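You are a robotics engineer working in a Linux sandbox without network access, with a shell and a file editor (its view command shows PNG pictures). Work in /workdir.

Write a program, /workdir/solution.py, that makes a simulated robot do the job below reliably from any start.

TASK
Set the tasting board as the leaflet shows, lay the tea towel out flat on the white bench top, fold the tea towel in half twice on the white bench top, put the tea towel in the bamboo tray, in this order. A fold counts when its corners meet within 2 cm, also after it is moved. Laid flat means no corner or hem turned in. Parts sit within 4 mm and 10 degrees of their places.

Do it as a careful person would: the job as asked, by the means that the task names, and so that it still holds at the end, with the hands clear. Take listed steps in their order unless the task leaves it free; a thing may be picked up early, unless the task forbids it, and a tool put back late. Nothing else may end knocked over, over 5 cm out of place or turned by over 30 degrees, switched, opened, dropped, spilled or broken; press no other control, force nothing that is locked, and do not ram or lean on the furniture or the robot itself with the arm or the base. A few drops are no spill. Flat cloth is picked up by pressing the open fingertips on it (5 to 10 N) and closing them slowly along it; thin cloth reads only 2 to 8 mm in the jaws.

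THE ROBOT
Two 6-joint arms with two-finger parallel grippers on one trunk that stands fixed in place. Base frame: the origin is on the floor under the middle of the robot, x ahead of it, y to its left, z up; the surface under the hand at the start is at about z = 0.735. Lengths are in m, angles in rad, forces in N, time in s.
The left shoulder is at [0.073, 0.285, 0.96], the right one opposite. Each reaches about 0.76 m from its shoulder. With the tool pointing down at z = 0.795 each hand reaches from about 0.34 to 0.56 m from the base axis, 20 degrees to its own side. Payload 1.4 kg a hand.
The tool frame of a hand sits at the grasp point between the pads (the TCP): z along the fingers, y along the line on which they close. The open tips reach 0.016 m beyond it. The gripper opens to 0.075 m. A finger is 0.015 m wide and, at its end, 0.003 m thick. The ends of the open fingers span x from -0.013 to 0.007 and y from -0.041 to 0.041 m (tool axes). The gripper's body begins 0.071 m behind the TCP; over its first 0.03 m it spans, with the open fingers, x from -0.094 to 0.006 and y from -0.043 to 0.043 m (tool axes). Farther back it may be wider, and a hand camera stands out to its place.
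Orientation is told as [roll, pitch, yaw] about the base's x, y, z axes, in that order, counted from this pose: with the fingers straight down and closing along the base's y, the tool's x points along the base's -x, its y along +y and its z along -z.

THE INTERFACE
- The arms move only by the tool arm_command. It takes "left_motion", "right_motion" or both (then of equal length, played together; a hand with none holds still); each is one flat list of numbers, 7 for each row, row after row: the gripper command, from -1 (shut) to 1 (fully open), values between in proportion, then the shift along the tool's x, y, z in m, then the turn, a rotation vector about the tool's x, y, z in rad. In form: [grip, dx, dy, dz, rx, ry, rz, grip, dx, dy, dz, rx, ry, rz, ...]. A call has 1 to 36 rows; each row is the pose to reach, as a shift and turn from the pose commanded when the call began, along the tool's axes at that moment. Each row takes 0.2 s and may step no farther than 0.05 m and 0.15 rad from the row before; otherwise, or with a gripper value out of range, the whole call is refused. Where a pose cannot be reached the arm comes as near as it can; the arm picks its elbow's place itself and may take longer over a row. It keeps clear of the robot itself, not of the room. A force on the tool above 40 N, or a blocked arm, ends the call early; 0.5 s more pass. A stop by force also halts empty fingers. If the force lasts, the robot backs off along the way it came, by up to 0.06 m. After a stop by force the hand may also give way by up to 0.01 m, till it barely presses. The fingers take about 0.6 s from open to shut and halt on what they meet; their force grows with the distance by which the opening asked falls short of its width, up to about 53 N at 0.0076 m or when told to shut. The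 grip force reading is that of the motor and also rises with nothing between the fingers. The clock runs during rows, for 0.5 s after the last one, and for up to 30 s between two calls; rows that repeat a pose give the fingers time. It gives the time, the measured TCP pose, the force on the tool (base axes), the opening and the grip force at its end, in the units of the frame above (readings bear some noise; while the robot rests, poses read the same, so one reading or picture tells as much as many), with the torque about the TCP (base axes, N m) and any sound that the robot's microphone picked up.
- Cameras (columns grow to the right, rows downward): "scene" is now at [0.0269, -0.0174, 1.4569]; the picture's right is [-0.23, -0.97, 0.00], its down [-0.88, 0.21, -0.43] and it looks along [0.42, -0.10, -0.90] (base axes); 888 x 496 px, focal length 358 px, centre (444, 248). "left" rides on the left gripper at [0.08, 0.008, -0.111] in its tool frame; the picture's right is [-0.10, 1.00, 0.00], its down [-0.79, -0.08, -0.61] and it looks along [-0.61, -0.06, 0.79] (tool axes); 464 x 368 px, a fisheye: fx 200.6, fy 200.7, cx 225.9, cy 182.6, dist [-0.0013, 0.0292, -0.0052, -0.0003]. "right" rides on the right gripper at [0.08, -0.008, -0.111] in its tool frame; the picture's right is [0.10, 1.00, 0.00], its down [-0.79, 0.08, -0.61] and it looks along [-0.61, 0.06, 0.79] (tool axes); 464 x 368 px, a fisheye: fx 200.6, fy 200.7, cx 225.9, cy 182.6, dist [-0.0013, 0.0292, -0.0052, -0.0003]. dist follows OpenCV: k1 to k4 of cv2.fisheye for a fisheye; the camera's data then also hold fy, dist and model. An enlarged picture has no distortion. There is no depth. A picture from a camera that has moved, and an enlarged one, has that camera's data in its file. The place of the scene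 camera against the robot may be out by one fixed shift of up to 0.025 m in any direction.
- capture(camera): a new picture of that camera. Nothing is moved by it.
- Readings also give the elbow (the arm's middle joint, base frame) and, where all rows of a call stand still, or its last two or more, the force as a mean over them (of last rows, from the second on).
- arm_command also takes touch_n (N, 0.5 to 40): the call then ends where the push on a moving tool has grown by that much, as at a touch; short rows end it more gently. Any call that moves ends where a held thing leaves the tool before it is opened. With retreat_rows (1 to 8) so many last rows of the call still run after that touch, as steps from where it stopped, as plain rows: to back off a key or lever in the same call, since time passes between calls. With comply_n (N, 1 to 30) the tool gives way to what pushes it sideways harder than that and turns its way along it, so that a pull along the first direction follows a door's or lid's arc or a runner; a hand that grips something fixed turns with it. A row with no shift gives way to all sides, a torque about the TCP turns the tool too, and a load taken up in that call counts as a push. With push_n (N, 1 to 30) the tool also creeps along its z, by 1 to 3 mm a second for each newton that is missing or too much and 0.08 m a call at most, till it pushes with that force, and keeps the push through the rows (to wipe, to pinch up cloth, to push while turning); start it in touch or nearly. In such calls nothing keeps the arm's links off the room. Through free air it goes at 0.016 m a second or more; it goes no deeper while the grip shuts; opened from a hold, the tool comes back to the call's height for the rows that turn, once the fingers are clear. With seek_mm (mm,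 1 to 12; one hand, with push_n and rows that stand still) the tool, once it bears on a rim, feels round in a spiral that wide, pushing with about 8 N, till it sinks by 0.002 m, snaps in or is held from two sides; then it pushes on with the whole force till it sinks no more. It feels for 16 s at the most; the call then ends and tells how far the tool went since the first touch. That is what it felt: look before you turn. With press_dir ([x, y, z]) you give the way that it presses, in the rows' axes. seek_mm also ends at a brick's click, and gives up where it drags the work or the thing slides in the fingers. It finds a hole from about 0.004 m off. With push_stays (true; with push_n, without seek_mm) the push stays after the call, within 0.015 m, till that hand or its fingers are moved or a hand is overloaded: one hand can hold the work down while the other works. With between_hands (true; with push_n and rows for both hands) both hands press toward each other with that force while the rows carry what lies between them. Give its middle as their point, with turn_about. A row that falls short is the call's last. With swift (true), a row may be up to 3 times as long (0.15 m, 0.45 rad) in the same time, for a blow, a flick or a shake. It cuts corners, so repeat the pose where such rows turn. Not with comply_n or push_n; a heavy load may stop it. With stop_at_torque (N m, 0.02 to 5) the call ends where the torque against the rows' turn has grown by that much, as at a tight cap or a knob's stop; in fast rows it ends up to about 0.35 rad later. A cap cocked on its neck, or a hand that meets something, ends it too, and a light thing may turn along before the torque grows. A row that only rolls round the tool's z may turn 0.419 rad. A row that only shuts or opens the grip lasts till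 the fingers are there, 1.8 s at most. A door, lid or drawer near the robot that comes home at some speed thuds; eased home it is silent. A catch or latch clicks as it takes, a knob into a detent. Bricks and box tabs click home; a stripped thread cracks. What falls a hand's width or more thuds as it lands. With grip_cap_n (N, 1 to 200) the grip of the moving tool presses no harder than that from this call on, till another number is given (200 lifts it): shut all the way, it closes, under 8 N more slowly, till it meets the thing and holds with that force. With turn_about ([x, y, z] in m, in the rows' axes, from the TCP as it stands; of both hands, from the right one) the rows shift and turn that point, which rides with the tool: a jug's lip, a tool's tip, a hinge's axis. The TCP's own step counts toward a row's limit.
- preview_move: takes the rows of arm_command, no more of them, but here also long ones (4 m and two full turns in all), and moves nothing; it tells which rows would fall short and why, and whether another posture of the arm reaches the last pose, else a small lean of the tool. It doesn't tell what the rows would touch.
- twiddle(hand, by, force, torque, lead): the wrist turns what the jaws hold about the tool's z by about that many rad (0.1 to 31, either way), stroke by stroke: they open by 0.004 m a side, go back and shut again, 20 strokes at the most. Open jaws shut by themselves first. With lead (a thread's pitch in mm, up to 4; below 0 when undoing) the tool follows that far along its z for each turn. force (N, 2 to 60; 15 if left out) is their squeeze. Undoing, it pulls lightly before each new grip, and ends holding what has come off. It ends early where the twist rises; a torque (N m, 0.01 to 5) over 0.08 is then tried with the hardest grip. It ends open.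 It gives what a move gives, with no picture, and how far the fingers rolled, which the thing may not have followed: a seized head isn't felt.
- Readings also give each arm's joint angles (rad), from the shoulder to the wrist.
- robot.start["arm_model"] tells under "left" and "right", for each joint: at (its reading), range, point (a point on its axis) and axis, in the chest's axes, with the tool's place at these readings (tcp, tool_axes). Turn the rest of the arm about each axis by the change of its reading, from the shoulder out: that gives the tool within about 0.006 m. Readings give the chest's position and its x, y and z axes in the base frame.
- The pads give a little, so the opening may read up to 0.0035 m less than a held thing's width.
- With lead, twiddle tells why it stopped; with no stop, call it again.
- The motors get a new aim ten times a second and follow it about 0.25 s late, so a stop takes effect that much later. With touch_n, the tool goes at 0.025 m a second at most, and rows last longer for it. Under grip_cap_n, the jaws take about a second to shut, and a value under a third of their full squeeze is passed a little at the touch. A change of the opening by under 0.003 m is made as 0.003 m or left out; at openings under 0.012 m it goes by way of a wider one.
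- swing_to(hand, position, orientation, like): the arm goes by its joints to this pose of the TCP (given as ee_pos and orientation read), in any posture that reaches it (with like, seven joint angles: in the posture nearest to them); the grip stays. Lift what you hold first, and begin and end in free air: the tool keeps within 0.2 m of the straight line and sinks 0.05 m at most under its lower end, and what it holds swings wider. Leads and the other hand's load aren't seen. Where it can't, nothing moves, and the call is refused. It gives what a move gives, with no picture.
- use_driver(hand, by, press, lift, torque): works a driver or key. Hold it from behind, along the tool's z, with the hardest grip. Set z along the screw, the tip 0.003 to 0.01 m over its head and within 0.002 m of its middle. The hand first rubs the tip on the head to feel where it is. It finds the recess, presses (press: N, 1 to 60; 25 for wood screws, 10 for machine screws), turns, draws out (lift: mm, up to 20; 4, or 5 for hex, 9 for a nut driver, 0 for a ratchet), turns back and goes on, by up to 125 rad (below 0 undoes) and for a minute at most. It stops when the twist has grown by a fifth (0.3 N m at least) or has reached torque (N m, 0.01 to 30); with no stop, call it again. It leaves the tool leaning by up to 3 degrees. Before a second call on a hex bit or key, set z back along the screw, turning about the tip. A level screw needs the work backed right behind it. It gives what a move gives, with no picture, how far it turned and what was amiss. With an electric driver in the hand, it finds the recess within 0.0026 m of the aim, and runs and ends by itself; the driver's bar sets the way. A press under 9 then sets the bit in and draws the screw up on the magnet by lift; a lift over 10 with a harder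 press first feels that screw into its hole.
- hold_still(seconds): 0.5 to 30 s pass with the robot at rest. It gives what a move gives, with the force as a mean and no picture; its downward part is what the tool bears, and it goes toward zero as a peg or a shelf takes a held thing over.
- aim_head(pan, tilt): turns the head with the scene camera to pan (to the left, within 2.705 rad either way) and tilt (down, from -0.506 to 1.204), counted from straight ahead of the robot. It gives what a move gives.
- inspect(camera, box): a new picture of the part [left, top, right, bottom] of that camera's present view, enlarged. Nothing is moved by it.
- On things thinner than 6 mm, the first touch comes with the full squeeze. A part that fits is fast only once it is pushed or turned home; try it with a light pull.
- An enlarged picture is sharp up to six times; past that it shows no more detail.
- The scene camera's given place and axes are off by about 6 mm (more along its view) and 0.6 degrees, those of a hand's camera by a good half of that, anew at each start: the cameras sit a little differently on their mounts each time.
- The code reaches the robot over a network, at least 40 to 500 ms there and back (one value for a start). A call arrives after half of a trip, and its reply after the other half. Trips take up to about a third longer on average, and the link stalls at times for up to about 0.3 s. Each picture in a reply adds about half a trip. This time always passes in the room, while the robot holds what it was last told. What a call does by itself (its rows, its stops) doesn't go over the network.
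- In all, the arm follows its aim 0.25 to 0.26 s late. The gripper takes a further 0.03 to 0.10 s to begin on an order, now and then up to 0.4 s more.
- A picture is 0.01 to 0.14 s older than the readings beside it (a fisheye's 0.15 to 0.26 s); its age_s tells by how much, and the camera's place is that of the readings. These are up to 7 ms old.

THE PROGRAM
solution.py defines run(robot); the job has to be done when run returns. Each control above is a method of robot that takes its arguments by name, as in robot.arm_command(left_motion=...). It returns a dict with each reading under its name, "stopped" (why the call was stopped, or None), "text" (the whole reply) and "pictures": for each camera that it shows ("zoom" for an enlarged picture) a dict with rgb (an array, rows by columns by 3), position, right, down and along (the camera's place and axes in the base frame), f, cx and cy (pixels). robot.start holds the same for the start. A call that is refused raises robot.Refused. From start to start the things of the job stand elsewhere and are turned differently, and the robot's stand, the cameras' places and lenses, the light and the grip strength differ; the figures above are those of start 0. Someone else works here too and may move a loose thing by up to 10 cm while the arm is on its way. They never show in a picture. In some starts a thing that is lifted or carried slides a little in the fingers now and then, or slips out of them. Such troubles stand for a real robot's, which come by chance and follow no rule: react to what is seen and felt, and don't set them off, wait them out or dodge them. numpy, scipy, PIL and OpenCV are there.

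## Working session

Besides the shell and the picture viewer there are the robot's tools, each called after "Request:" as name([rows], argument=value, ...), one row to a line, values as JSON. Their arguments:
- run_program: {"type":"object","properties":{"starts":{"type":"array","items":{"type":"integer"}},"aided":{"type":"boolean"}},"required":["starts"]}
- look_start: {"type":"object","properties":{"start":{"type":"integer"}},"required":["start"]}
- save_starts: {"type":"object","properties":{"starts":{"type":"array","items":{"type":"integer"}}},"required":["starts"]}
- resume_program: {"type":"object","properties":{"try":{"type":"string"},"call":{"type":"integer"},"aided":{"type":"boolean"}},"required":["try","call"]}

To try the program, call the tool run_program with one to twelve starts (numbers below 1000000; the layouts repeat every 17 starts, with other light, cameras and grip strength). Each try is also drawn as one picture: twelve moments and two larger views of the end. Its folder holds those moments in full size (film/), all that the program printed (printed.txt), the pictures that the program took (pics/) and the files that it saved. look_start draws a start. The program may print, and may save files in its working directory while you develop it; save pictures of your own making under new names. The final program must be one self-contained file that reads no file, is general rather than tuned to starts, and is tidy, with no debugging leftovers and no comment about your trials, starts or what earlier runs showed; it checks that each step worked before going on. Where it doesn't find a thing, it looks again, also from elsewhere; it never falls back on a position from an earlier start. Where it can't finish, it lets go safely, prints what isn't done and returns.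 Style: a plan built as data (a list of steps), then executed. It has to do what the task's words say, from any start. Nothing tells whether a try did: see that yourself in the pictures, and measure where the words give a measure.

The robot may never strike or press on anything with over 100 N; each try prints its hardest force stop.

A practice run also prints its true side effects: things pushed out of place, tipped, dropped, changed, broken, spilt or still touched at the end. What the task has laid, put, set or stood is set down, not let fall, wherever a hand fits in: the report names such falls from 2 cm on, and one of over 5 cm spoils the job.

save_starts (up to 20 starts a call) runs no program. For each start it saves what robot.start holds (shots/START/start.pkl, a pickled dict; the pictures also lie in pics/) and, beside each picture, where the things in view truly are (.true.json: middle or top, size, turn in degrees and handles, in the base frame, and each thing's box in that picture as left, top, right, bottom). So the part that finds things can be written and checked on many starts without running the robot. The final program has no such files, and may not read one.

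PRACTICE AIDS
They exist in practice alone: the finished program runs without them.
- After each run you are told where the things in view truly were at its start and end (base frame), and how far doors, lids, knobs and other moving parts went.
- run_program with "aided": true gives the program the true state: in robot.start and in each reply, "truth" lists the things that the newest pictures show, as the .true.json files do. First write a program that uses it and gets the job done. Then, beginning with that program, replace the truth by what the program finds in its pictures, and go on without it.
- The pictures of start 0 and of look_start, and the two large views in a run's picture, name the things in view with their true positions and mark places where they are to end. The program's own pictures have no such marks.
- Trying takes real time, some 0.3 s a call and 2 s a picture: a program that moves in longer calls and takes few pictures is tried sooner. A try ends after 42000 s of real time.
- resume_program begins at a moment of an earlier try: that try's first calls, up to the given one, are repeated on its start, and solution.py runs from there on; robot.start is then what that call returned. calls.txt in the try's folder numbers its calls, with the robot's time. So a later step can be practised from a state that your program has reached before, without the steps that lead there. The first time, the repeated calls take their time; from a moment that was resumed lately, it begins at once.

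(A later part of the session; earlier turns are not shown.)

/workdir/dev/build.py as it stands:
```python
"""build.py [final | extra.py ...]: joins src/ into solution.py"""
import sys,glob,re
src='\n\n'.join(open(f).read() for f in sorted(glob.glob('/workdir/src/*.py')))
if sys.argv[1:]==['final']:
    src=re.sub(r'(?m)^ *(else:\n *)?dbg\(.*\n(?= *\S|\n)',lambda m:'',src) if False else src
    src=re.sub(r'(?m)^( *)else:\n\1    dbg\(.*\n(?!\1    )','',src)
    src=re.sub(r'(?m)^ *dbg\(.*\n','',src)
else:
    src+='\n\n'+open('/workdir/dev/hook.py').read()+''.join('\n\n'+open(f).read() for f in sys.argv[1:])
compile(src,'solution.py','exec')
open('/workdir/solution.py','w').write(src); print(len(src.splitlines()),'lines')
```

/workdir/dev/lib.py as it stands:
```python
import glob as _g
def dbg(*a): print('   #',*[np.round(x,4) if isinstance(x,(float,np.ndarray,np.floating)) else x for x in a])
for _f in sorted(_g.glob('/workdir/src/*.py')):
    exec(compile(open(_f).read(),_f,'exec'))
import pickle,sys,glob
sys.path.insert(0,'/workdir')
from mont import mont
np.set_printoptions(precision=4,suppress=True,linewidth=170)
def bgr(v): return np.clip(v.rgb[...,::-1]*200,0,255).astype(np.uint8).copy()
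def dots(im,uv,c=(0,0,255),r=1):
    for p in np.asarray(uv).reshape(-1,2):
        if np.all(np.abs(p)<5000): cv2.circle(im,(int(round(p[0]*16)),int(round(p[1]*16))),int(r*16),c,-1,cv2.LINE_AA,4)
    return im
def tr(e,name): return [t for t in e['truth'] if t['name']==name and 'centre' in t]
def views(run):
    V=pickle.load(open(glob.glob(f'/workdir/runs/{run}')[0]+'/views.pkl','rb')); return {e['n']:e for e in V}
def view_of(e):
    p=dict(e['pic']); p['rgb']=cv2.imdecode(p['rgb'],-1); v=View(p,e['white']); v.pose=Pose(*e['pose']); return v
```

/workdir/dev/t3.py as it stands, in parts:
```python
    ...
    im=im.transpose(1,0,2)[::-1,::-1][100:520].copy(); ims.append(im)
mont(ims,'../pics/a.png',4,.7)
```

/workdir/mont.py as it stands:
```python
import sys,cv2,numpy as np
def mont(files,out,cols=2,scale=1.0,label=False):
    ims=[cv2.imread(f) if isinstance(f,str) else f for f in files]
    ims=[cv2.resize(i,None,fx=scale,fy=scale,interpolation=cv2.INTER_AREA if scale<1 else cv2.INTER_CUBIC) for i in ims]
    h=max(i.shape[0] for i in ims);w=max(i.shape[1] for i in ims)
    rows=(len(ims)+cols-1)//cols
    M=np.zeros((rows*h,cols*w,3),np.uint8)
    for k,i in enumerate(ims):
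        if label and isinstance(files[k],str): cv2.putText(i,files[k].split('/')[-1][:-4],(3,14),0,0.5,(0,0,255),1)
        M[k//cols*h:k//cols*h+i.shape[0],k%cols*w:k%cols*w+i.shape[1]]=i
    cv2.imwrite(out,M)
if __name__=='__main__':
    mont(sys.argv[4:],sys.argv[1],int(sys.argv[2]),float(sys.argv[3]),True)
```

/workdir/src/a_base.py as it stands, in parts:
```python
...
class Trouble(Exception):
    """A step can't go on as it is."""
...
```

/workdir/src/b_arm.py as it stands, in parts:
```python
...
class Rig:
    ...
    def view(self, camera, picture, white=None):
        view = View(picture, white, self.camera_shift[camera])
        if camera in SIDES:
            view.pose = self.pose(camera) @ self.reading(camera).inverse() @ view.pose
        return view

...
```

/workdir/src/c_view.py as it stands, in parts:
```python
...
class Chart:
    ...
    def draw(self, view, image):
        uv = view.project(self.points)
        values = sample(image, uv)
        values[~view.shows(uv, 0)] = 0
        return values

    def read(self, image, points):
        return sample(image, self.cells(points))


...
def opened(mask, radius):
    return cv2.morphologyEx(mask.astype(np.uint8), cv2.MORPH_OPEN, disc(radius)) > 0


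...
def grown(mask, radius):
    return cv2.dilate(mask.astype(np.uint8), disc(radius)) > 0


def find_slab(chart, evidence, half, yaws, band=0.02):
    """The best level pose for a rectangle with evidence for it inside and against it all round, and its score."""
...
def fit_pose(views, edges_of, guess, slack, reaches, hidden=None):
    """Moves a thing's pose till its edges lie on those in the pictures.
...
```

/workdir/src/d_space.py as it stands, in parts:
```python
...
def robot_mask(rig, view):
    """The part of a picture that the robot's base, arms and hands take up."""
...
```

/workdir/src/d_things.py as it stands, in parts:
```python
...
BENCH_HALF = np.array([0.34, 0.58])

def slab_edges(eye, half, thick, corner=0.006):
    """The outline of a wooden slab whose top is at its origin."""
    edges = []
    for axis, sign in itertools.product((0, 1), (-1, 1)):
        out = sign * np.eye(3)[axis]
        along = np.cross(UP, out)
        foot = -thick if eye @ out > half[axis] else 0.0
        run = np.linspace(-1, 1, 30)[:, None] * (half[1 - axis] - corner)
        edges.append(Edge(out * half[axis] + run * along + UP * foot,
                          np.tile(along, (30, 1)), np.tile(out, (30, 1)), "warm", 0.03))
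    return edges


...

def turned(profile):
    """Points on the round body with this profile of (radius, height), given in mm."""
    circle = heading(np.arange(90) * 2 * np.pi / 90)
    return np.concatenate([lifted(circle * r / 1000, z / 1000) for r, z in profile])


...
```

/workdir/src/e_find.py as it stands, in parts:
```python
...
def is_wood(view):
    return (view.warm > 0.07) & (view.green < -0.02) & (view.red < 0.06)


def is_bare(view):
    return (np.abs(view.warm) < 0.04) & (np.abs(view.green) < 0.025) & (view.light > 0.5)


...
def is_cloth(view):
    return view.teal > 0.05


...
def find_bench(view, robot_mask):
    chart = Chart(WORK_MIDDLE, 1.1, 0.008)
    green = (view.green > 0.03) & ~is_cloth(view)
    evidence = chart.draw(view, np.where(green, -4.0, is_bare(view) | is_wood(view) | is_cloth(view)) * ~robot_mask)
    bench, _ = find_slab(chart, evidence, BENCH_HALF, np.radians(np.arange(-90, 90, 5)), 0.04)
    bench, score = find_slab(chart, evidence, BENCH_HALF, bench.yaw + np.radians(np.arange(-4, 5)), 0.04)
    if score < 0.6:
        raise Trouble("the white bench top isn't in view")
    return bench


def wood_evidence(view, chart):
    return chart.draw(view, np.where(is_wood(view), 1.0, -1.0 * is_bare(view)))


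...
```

```bash
cd /workdir; python3 - <<'E'
s=open('src/e_find.py').read()
a=s.index("    green = (view.green > 0.03) & ~is_cloth"); b=s.index("    bench, _ = find_slab")
s=s[:a]+'''    white = chart.draw(view, (is_bare(view) | is_cloth(view)) & ~robot_mask)
    green = chart.draw(view, (view.green > 0.03) & ~is_cloth(view) & ~robot_mask)
    leaflet_or_board = grown(opened(chart.draw(view, is_wood(view)) > 0.5, 2), 0.1 / chart.cell)
    evidence = white * ~leaflet_or_board - np.where(opened(green > 0.5, 4), 2.0, 0.0)
'''+s[b:]
s=s.replace('''    if score < 0.6:
        raise Trouble("the white''','''    dbg("bench", bench.p, np.degrees(bench.yaw), score)
    if score < 0.3:
        raise Trouble("the white''')
open('src/e_find.py','w').write(s)
E
cd dev; python3 t3.py | grep bench
```

```text
   # bench [ 0.524 -0.108  0.735] 0.0 0.6179
17 bench [10. 14.] 90 board [ -6. -12.] 13 -1.0 0 tray 0.83 []
   # bench [ 0.54  -0.092  0.735] 0.0 0.5793
18 bench [ 8. 16.] 90 board [12.  2.] 15 0.2 0 tray 0.8 []
   # bench [ 0.604 -0.012  0.735] -1.0 0.721
19 bench [-17.  -1.] 89 board [ 1. -1.] 23 -0.4 0 tray 0.79 []
   # bench [0.612 0.028 0.735] -2.0 0.8575
20 bench [-16.  -6.] 88 board [ 8. -6.] 20 0.1 0 tray 0.85 []
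   # bench [0.532 0.108 0.735] 0.0 0.6122
22 bench [10. 11.] 90 board [2. 7.] 19 0.1 0 tray 0.73 (array([ 6., 11.]), 90)
   # bench [ 0.532 -0.052  0.735] 0.0 0.6523
24 bench [-1. 11.] 90 board [13. -3.] 12 0.5 0 tray 0.87 []
   # bench [0.468 0.332 0.735] 39.0 0.6468
25 bench [ 26. -30.] 84 board [-3.  1.] 6 0.5 0 tray 0.0 (array([ 922., -200.]), 49)
   # bench [0.524 0.036 0.735] 0.0 0.6392
27 bench [5. 5.] 90 board [-1. -9.] 13 -0.9 0 tray 0.81 (array([ 9., 11.]), 90)
   # bench [ 0.612 -0.012  0.735] -2.0 0.6882
28 bench [-11.   5.] 88 board [ 3. -7.] 17 -0.7 0 tray 0.75 []
   # bench [ 0.612 -0.068  0.735] -2.0 0.7058
30 bench [-14.  -0.] 88 board [ 6. -8.] 14 -0.3 0 tray 0.82 []
   # bench [ 0.564 -0.012  0.735] -2.0 0.6207
32 bench [-9.  3.] 88 board [ 3. -5.] 21 -0.7 0 tray 0.76 []
```

```bash
cd /workdir; python3 - <<'E'
s=open('src/d_things.py').read()
s=s.replace('def slab_edges(eye, half, thick, corner=0.006):\n    """The outline of a wooden slab whose','def slab_edges(eye, half, thick, corner=0.006, measure="warm"):\n    """The outline of a slab whose').replace('np.tile(out, (30, 1)), "warm", 0.03))','np.tile(out, (30, 1)), measure, 0.03))')
s=s.replace('''def turned(profile)''','''def bench_edges(eye, reach):
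    return slab_edges(eye, BENCH_HALF, 0.025, 0.02, "-green")


def turned(profile)''')
open('src/d_things.py','w').write(s)
s=open('src/e_find.py').read()
a=s.index("    bench, _ = find_slab"); b=s.index("def wood_evidence")
s=s[:a]+'''    rough, score = find_slab(chart, evidence, BENCH_HALF, np.radians(np.arange(-90, 90, 3)), 0.04)
    if score < 0.3:
        raise Trouble("the white bench top isn't in view")
    return fit_pose([view], bench_edges, rough, [0.05, 0.05, 0, 0, 0, 0.15], [0.06, 0.04, 0.02, 0.01],
                    [robot_mask.astype(np.float32)]).pose


'''+s[b:]
open('src/e_find.py','w').write(s)
E
cd dev; python3 t3.py | grep bench | cut -c1-40; python3 build.py
```

```text
17 bench [ 9. 15.] 89 board [ -6. -12.] 
18 bench [ 8. 17.] 90 board [12.  2.] 15
19 bench [-21.   5.] 90 board [ 1. -1.] 
20 bench [-21.   0.] 90 board [ 8. -6.] 
22 bench [ 8. 14.] 90 board [2. 7.] 19 0
24 bench [ 7. 13.] 91 board [13. -3.] 12
25 bench [  7. -19.] 88 board [-3.  1.] 
27 bench [ 4. 11.] 90 board [-1. -9.] 13
28 bench [-17.  -6.] 90 board [ 3. -7.] 
30 bench [-25. -11.] 90 board [ 6. -8.] 
32 bench [-6.  2.] 88 board [ 3. -5.] 21
1489 lines
```

Request:
run_program(starts=[3])

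```text
start 3: the program ran to its end; ended at 788 s after 723 calls; force stops 0; side effects: none; picture: runs/009_start3/film.png
truly, at the start (base frame, m): tasting board middle [0.556, -0.256, 0.743], turned -97.0 degrees; clay teapot middle [0.399, -0.103, 0.759], turned -90.0 degrees; teapot lid middle [0.383, -0.39, 0.748], turned -79.0 degrees; tasting cup middle [0.397, -0.281, 0.752], turned -70.0 degrees; tasting cup middle [0.313, -0.231, 0.752], turned -104.0 degrees; tasting cup middle [0.338, -0.504, 0.752], turned 117.0 degrees; tea towel middle [0.555, 0.071, 0.749], its own corners [[0.573, 0.199, 0.736], [0.509, 0.095, 0.736], [0.577, -0.025, 0.736], [0.617, 0.094, 0.736]], 35% lying open; white bench top top [0.62, 0.04, 0.735], turned -90.0 degrees; bamboo tray top [0.46, 0.375, 0.739], turned -90.0 degrees; bamboo tray middle [0.46, 0.375, 0.746], turned -90.0 degrees; dosing cup middle [0.47, -0.8, 0.754], turned -90.0 degrees; dosing cup middle [0.54, -0.81, 0.754], turned -90.0 degrees; dosing cup middle [0.465, -0.87, 0.754], turned -90.0 degrees; dosing cup middle [0.61, -0.81, 0.754], turned -90.0 degrees
truly, at the end (base frame, m): tasting board middle [0.547, -0.273, 0.743], turned -100.0 degrees; clay teapot middle [0.581, -0.282, 0.769], turned -98.0 degrees; teapot lid middle [0.547, -0.446, 0.748], turned -11.0 degrees; tasting cup middle [0.397, -0.281, 0.752], turned -70.0 degrees; tasting cup middle [0.313, -0.231, 0.752], turned -104.0 degrees; tasting cup middle [0.338, -0.504, 0.752], turned 117.0 degrees; tea towel middle [0.555, 0.071, 0.749], its own corners [[0.573, 0.199, 0.736], [0.509, 0.095, 0.736], [0.577, -0.025, 0.736], [0.617, 0.094, 0.736]], 35% lying open; white bench top top [0.62, 0.04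, 0.735], turned -90.0 degrees; bamboo tray top [0.46, 0.375, 0.739], turned -90.0 degrees; leaflet middle [0.802, -0.309, 0.868], turned -94.0 degrees; dosing cup middle [0.54, -0.81, 0.754], turned -90.0 degrees; dosing cup middle [0.61, -0.81, 0.754], turned -90.0 degrees; dosing cup middle [0.68, -0.81, 0.754], turned -90.0 degrees
put the teapot in its place: the hand's camera doesn't show the board clearly
put the teapot in its place: the hand's camera doesn't show the board clearly
put the teapot in its place: the hand's camera doesn't show the board clearly
put the teapot in its place: the teapot doesn't go into its place
put the lid in its place: right hand out of reach, approached as far as the arm can: row 1 (row 1: the arm can't take that pose from this posture; short by 0.003 m and 0.052 rad)
put the lid in its place: the hand's camera doesn't show the lid clearly
put the lid in its place: the hand's camera doesn't show the lid clearly
put the lid in its place: the hand's camera doesn't show the lid clearly
put the lid in its place: the hand's camera doesn't show the lid clearly
put the lid in its place: right hand out of reach, approached as far as the arm can: row 1 (row 1: the arm can't take that pose from this posture; short by 0.007 m and 0.052 rad)
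Not done: put the lid in its place; put the cup 1 in its place; put the cup 2 in its place; put the cup 3 in its place; take the hands clear
real 1023 clock 788.0 calls 723
```

```bash
cd /workdir
grep -v survey runs/009_start3/dbg.txt | cut -c1-150 | head -90
```

```text
   0    0.0 STEP look the bench over
  11    5.3 not a cup [0.484 0.63 ] 0.0703
  12    5.3 not a cup [0.544 0.628] 0.1094
  12    5.3 STEP put the teapot in its place
  20    5.3 not a cup [0.484 0.63 ] 0.0703
  21    5.3 not a cup [0.544 0.628] 0.1094
  21    5.3 grasp teapot 0.5291 right 0.5 1.2125 1.1081 None
  25   22.8 fingers right [ 0.001  0.001 -0.002] 0.8438
  25   22.8 board seen [7.472 7.316 1.011] [-1.277 -1.512  3.092] 1.0
  26   22.8 part seen [-3.088  0.276  1.238] [-0.953 -0.     0.573]
  30   26.6 part seen [-0.357  0.43   0.657] [-0.223  0.058  0.573]
  35   32.0 part seen [ 0.482 -2.055  0.604] [-0.702  0.351  1.719]
  38   36.3 at grasp [-0.941  0.837  0.199]
  41   40.5 width 0.0568 17.0
  46   46.4 held [-0.85   1.787  0.04 ] [-0.51   0.188 -1.025]
  46   46.4 board seen [-1.024  0.111 -1.757] [ 0.607  0.724 -0.009] 0.8469
  46   46.4 seat [-3.522 -0.077 27.053] 1.0988 1.1107
  52   52.6 held [-1.257  0.767  0.815] [-0.995 -3.717  0.581]
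  52   52.6 board seen [-4.199 -0.421 -1.603] [-2.111 -1.67   1.549] 0.2486
  52   52.6 PRINT put the teapot in its place: the hand's camera doesn't show the board clearly
  57   58.8 held [-0.54  -0.062  0.092] [-0.267 -1.375  0.125]
  72   70.6 not a cup [0.484 0.63 ] 0.0
  73   70.6 not a cup [0.544 0.628] 0.1094
  73   70.6 grasp teapot 0.5448 right 0.5 1.0425 1.108 None
  78   81.3 part seen [-3.02  2.8  -0.37] [-0.053  0.283  1.719]
  82   85.0 part seen [0.452 1.764 0.406] [-0.2    0.065  2.292]
  86   89.4 part seen [-0.502 -0.681  0.34 ] [-0.747  0.703  2.865]
  86   89.4 at grasp [0.257 1.152 0.016]
  89   95.0 width 0.0568 17.0
  94  100.1 held [ 0.392  2.045 -0.344] [-1.376  0.067 -2.512]
  94  100.1 board seen [ 2.598 -2.068 -0.886] [ 1.064 -1.004  0.083] 0.9048
  94  100.1 seat [-6.99   4.508 26.185] 1.8524 3.1174
 100  106.3 held [-0.469  0.257  0.588] [-0.224  0.082  0.127]
 100  106.3 board seen [-4.893 -0.554 -1.234] [-1.991 -3.032  1.439] 0.2604
 100  106.3 PRINT put the teapot in its place: the hand's camera doesn't show the board clearly
 105  112.4 held [ 0.379 -0.412 -0.361] [ 0.696 -0.011  0.266]
 120  124.3 not a cup [0.484 0.628] 0.0
 121  124.3 not a cup [0.544 0.628] 0.1094
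 121  124.3 grasp teapot 0.5448 right 0.5 1.0625 1.1079 None
 126  135.2 part seen [-2.936  0.586 -0.595] [-0.013  0.359  1.146]
 130  139.0 part seen [0.448 1.947 0.583] [-0.173  0.156  1.719]
 134  143.5 part seen [-0.623 -0.316  0.646] [-0.764  0.66   2.865]
 136  146.7 at grasp [-0.794 -0.146  0.239]
 139  151.1 width 0.0568 16.2
 144  156.1 held [-0.345 -1.553 -0.686] [-0.787 -0.178 -2.178]
 144  156.1 board seen [ 3.152 -1.759 -1.298] [ 1.042 -1.071  0.049] 0.8919
 144  156.1 seat [-2.289  2.91  27.278] 1.2593 2.3669
 150  162.3 held [-5.128 -0.383  3.479] [-0.069 -2.442 -1.927]
 150  162.3 board seen [-5.754 -2.644 -1.248] [-2.01  -2.966  1.152] 0.2749
 150  162.3 PRINT put the teapot in its place: the hand's camera doesn't show the board clearly
 170  180.1 not a cup [0.484 0.628] 0.0
 171  180.1 not a cup [0.544 0.628] 0.1094
 171  180.1 grasp teapot 0.4118 right 0.5 1.128 0.9002 None
 176  190.8 part seen [-3.094  0.554 -0.113] [-0.011  0.297  0.573]
 180  194.5 part seen [0.406 1.109 0.441] [-0.147  0.144  1.146]
 184  198.8 part seen [-0.297  0.796  0.098] [-0.821  0.444  2.292]
 184  198.8 at grasp [ 0.61  -0.109 -0.452]
 187  204.3 width 0.0576 16.3
 192  209.2 held [ 0.666  1.832 -0.286] [-1.83   0.243 -2.91 ]
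 192  209.2 board seen [ 3.611 -3.373 -0.324] [ 0.562 -1.628 -0.15 ] 0.8715
 192  209.2 seat [-11.04    5.416  17.335] 3.2612 3.9409
 198  215.6 held [-0.469 -0.161 -0.478] [ 0.067  0.788 -0.035]
 198  215.6 board seen [ 0.267 -0.474  0.262] [ 0.025 -0.09  -0.11 ] 0.8476
 198  215.6 seat [-1.102  0.329  4.327] 1.2059 0.0761
 205  222.3 held [-1.049  0.162  1.45 ] [-0.749 -0.396 -0.894]
 205  222.3 board seen [-0.188 -1.09  -0.596] [-0.013  0.032 -0.072] 0.8182
 205  222.3 seat [-0.258  2.012  3.671] 0.42 1.1386
 212  229.1 held [ 1.466  0.065 -1.864] [0.663 0.24  0.942]
 212  229.1 board seen [-1.292 -1.012  0.742] [ 0.028 -0.042 -0.423] 0.8182
 212  229.1 seat [-1.946 -0.892  6.062] 0.5117 -0.9289
 217  233.7 held [ 0.122 -0.279  0.044] [-0.078 -0.218  0.045]
 217  233.7 board seen [ 0.002  0.315 -0.538] [ 0.032 -0.004  0.122] 0.8242
 217  233.7 seat [ 0.096 -0.722  6.715] 0.0865 -0.2371
 221  237.9 held [-6.819  0.157  4.618] [ 0.002 -2.131 -2.001]
 221  237.9 board seen [-0.854  2.143 -0.736] [-0.079  0.18   0.252] 0.8144
 221  237.9 seat [ 3.849  5.638 -0.506] 2.3655 1.6753
 225  241.9 held [0.464 0.9   1.536] [-1.245  1.537 -1.244]
 225  241.9 board seen [-0.335 -2.708  0.06 ] [-0.099 -0.011 -0.434] 0.8214
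 225  241.9 seat [ 3.7    5.8   -1.532] 0.5773 2.3313
 229  245.9 held [-1.298 -0.702 -0.218] [ 0.184 -2.062  1.886]
 229  245.9 board seen [ 0.397 -0.56   0.441] [ 0.024 -0.179 -0.097] 0.8155
 229  245.9 seat [ 5.447  6.016 -0.796] 2.9663 -1.0372
 233  249.9 held [-0.385  1.1   -0.177] [-1.997 -0.224  0.434]
 233  249.9 board seen [-2.369 -0.478 -0.261] [-0.052  0.057 -0.309] 0.8623
 233  249.9 seat [ 4.151  5.771 -1.076] 2.2623 0.9724
 237  253.9 held [ 0.223 -0.764 -0.22 ] [ 1.838 -1.072 -0.966]
 237  253.9 board seen [ 0.009 -0.119  0.666] [-0.034 -0.037 -0.103] 0.8323
 237  253.9 seat [ 5.04   4.888 -0.559] 3.0463 0.4924
 241  257.9 held [-0.093  0.192 -0.092] [-0.242 -0.596  0.129]
 241  257.9 board seen [-1.245 -2.449 -0.491] [ 0.083  0.115 -0.456] 0.8253
```

```bash
cd /workdir/dev; cat > show.py <<'E'
from lib import *
run=sys.argv[1]; V=views(run); ims=[]
for n in sys.argv[4:]:
    k=min(V,key=lambda k:abs(k-int(n))); v=view_of(V[k]); im=bgr(v); cv2.putText(im,f"{k} {V[k]['cam']}",(3,14),0,.5,(0,0,255),1); ims.append(im)
mont(ims,'../pics/a.png',int(sys.argv[2]),float(sys.argv[3]))
E
python3 show.py '009*' 4 1 45 46 51 52 197 198 220 221; grep -n "" ../runs/009_start3/calls.txt | sed -n 20,52p | cut -c1-150
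```

```text
20:20 16.7 s inspect
21:21 17.2 s inspect
22:22 19.8 s swing_to
23:23 21.5 s arm_command
24:24 22.8 s hold_still
25:25 23.2 s capture
26:26 23.8 s inspect
27:27 25.3 s arm_command
28:28 26.6 s hold_still
29:29 27.0 s capture
30:30 27.5 s inspect
31:31 28.8 s arm_command
32:32 30.7 s arm_command
33:33 32.0 s hold_still
34:34 32.4 s capture
35:35 32.9 s inspect
36:36 34.2 s arm_command
37:37 35.2 s arm_command
38:38 36.3 s arm_command
39:39 37.5 s arm_command
40:40 39.0 s arm_command
41:41 40.5 s arm_command
42:42 41.9 s arm_command
43:43 45.0 s arm_command
44:44 46.4 s hold_still
45:45 46.7 s capture
46:46 47.2 s inspect
47:47 49.1 s arm_command
48:48 50.2 s arm_command
49:49 51.3 s arm_command
50:50 52.6 s hold_still
51:51 53.0 s capture
52:52 53.5 s inspect
```

View /workdir/pics/a.png

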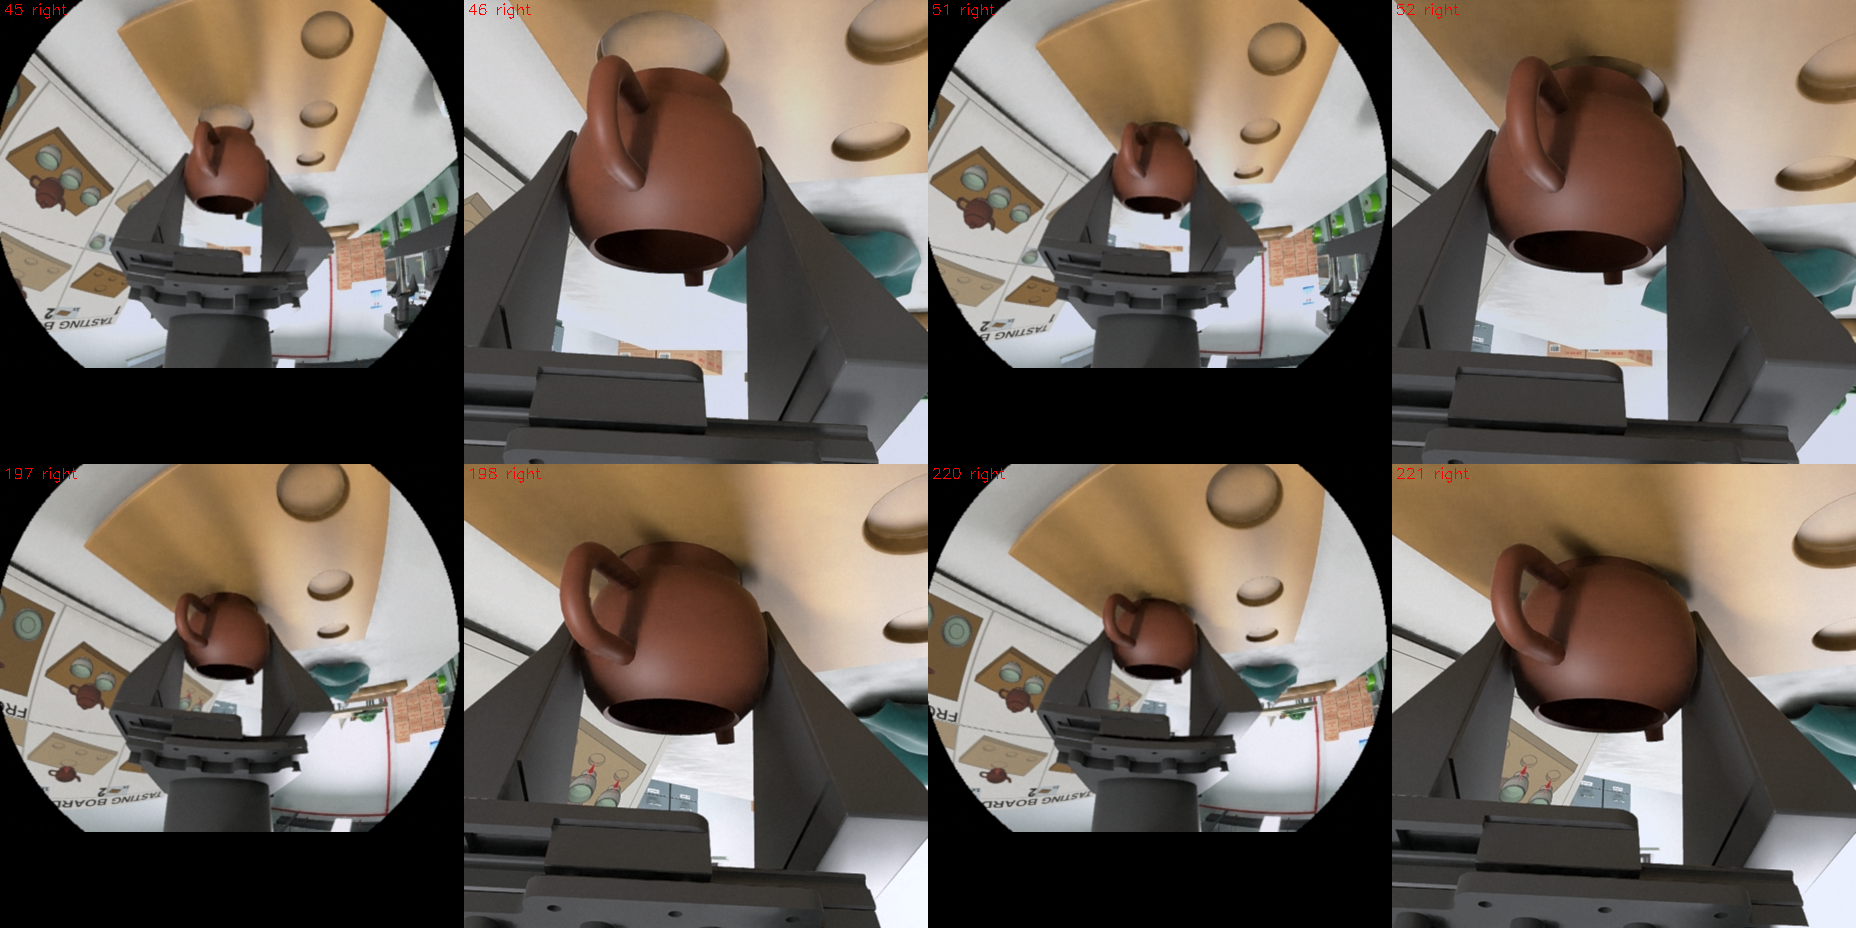

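```bash
cd /workdir; grep -v -e "not a" runs/009_start3/dbg.txt | cut -c1-170 | awk '/STEP put the lid/{f=1} f' | head -24; cd dev; python3 show.py '009*' 4 1 $(grep -e "PRINT put the lid" ../runs/009_start3/dbg.txt | head -3 | awk '{print $1-1, $1}')
```

```text
 352  374.4 STEP put the lid in its place
 362  379.3 survey [ 0.556 -0.27   0.751] -100.3874 ['teapot'] ('lid', [0.392, -0.387, 0.735]) ('cup', [0.405, -0.277, 0.735]) ('cup', [0.321, -0.227, 0.735]) ('cup', [0.
 362  379.3 grasp lid 0.6467 right 0.25 6.1086 -0.0068 None
 367  389.3 part seen [-2.108 -5.625  0.576] [-1.816  3.786 -0.   ]
 371  393.0 part seen [-0.031 -0.306  0.491] [-0.27  -0.143 -0.   ]
 375  396.9 part seen [-0.386  0.08   0.06 ] [-0.06  -0.152  0.   ]
 376  399.0 at grasp [ 0.775 -0.44   0.532]
 379  403.8 width 0.0124 18.0
 384  409.8 held [-1.016  0.076  0.232] [-0.086 -1.864  0.029]
 384  409.8 board seen [ 2.488  2.442 -0.024] [ 0.206  0.419 -0.418] 0.9524
 384  409.8 seat [-2.185 -1.934 29.425] 2.1908 0.58
 390  415.8 held [ 1.384 -0.35  -0.745] [ 0.8   -9.083 -0.123]
 390  415.8 board seen [-0.439  0.011 -0.252] [-0.013 -0.081  0.071] 0.9583
 390  415.8 seat [-1.795 -0.622 12.091] 8.7625 0.0439
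 391  418.1 PRINT put the lid in its place: right hand out of reach, approached as far as the arm can: row 1 (row 1: the arm can't take that pose from this posture; short
 396  423.0 held [-1.821  0.011  0.642] [-0.838 11.006  0.223]
 411  435.1 survey [ 0.556 -0.27   0.751] -100.3809 ['teapot'] ('lid', [0.559, -0.441, 0.735]) ('cup', [0.321, -0.227, 0.735]) ('cup', [0.405, -0.277, 0.735]) ('cup', [0.
 411  435.1 grasp lid 0.5639 right 0.38 5.9341 -0.0066 None
 416  445.5 part seen [-1.564 -2.925  0.474] [-0.519 -0.509  0.   ]
 420  449.4 part seen [ 0.031 -0.169 -0.062] [-0.056 -0.234 -0.   ]
 424  453.2 part seen [ 0.077 -0.037  0.058] [-0.051 -0.138  0.   ]
 424  453.2 at grasp [ 0.998 -0.494 -0.557]
 427  459.4 width 0.0124 19.5
 432  464.9 held [-0.727 -0.158  0.777] [-0.116 -0.304  0.045]
```

View /workdir/pics/a.png

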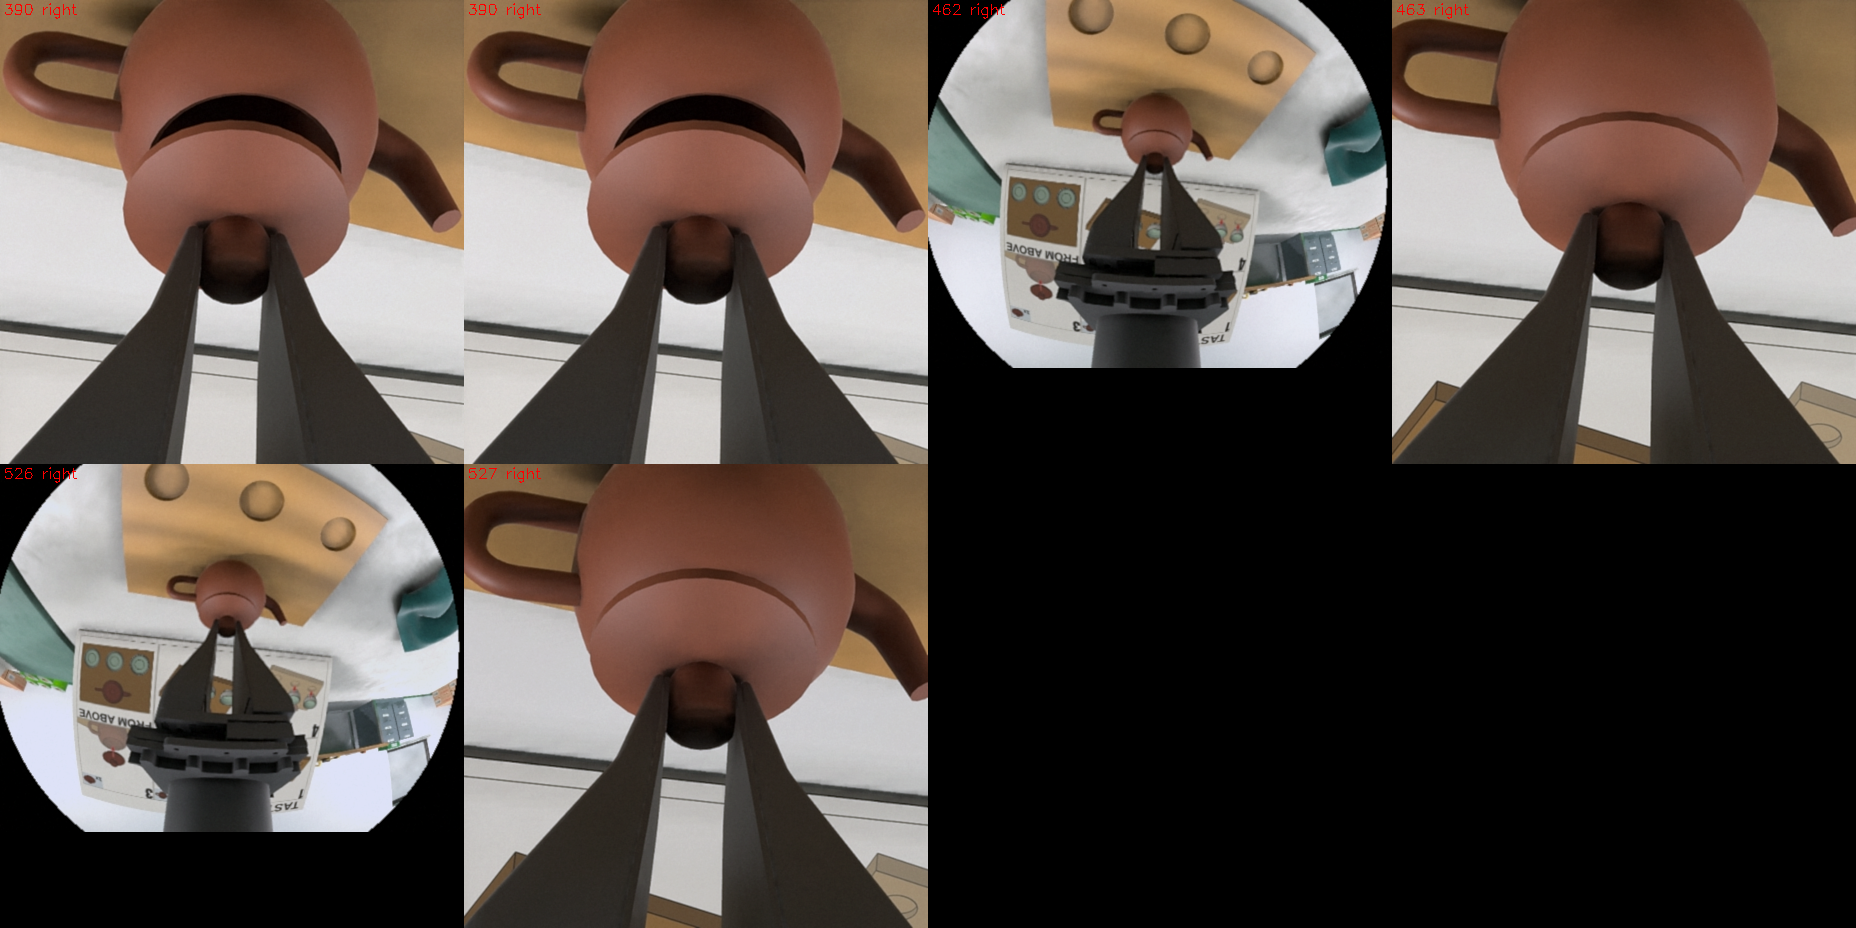

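```bash
cd /workdir; ls; wc -l src/*.py dev/*.py
```

```text
dev
mont.py
pics
runs
shots
solution.py
src
start0
  108 src/a_base.py
  224 src/b_arm.py
  262 src/c_view.py
   94 src/d_space.py
   99 src/d_things.py
  179 src/e_find.py
  154 src/f_world.py
  267 src/g_tea.py
   55 src/z_plan.py
   11 dev/build.py
   32 dev/collect1.py
   13 dev/fitk.py
   29 dev/hook.py
   57 dev/k0.py
   18 dev/lib.py
   96 dev/rig0.py
    5 dev/show.py
   29 dev/t1.py
   22 dev/t2.py
   34 dev/t3.py
    7 dev/t4.py
 1795 total
```

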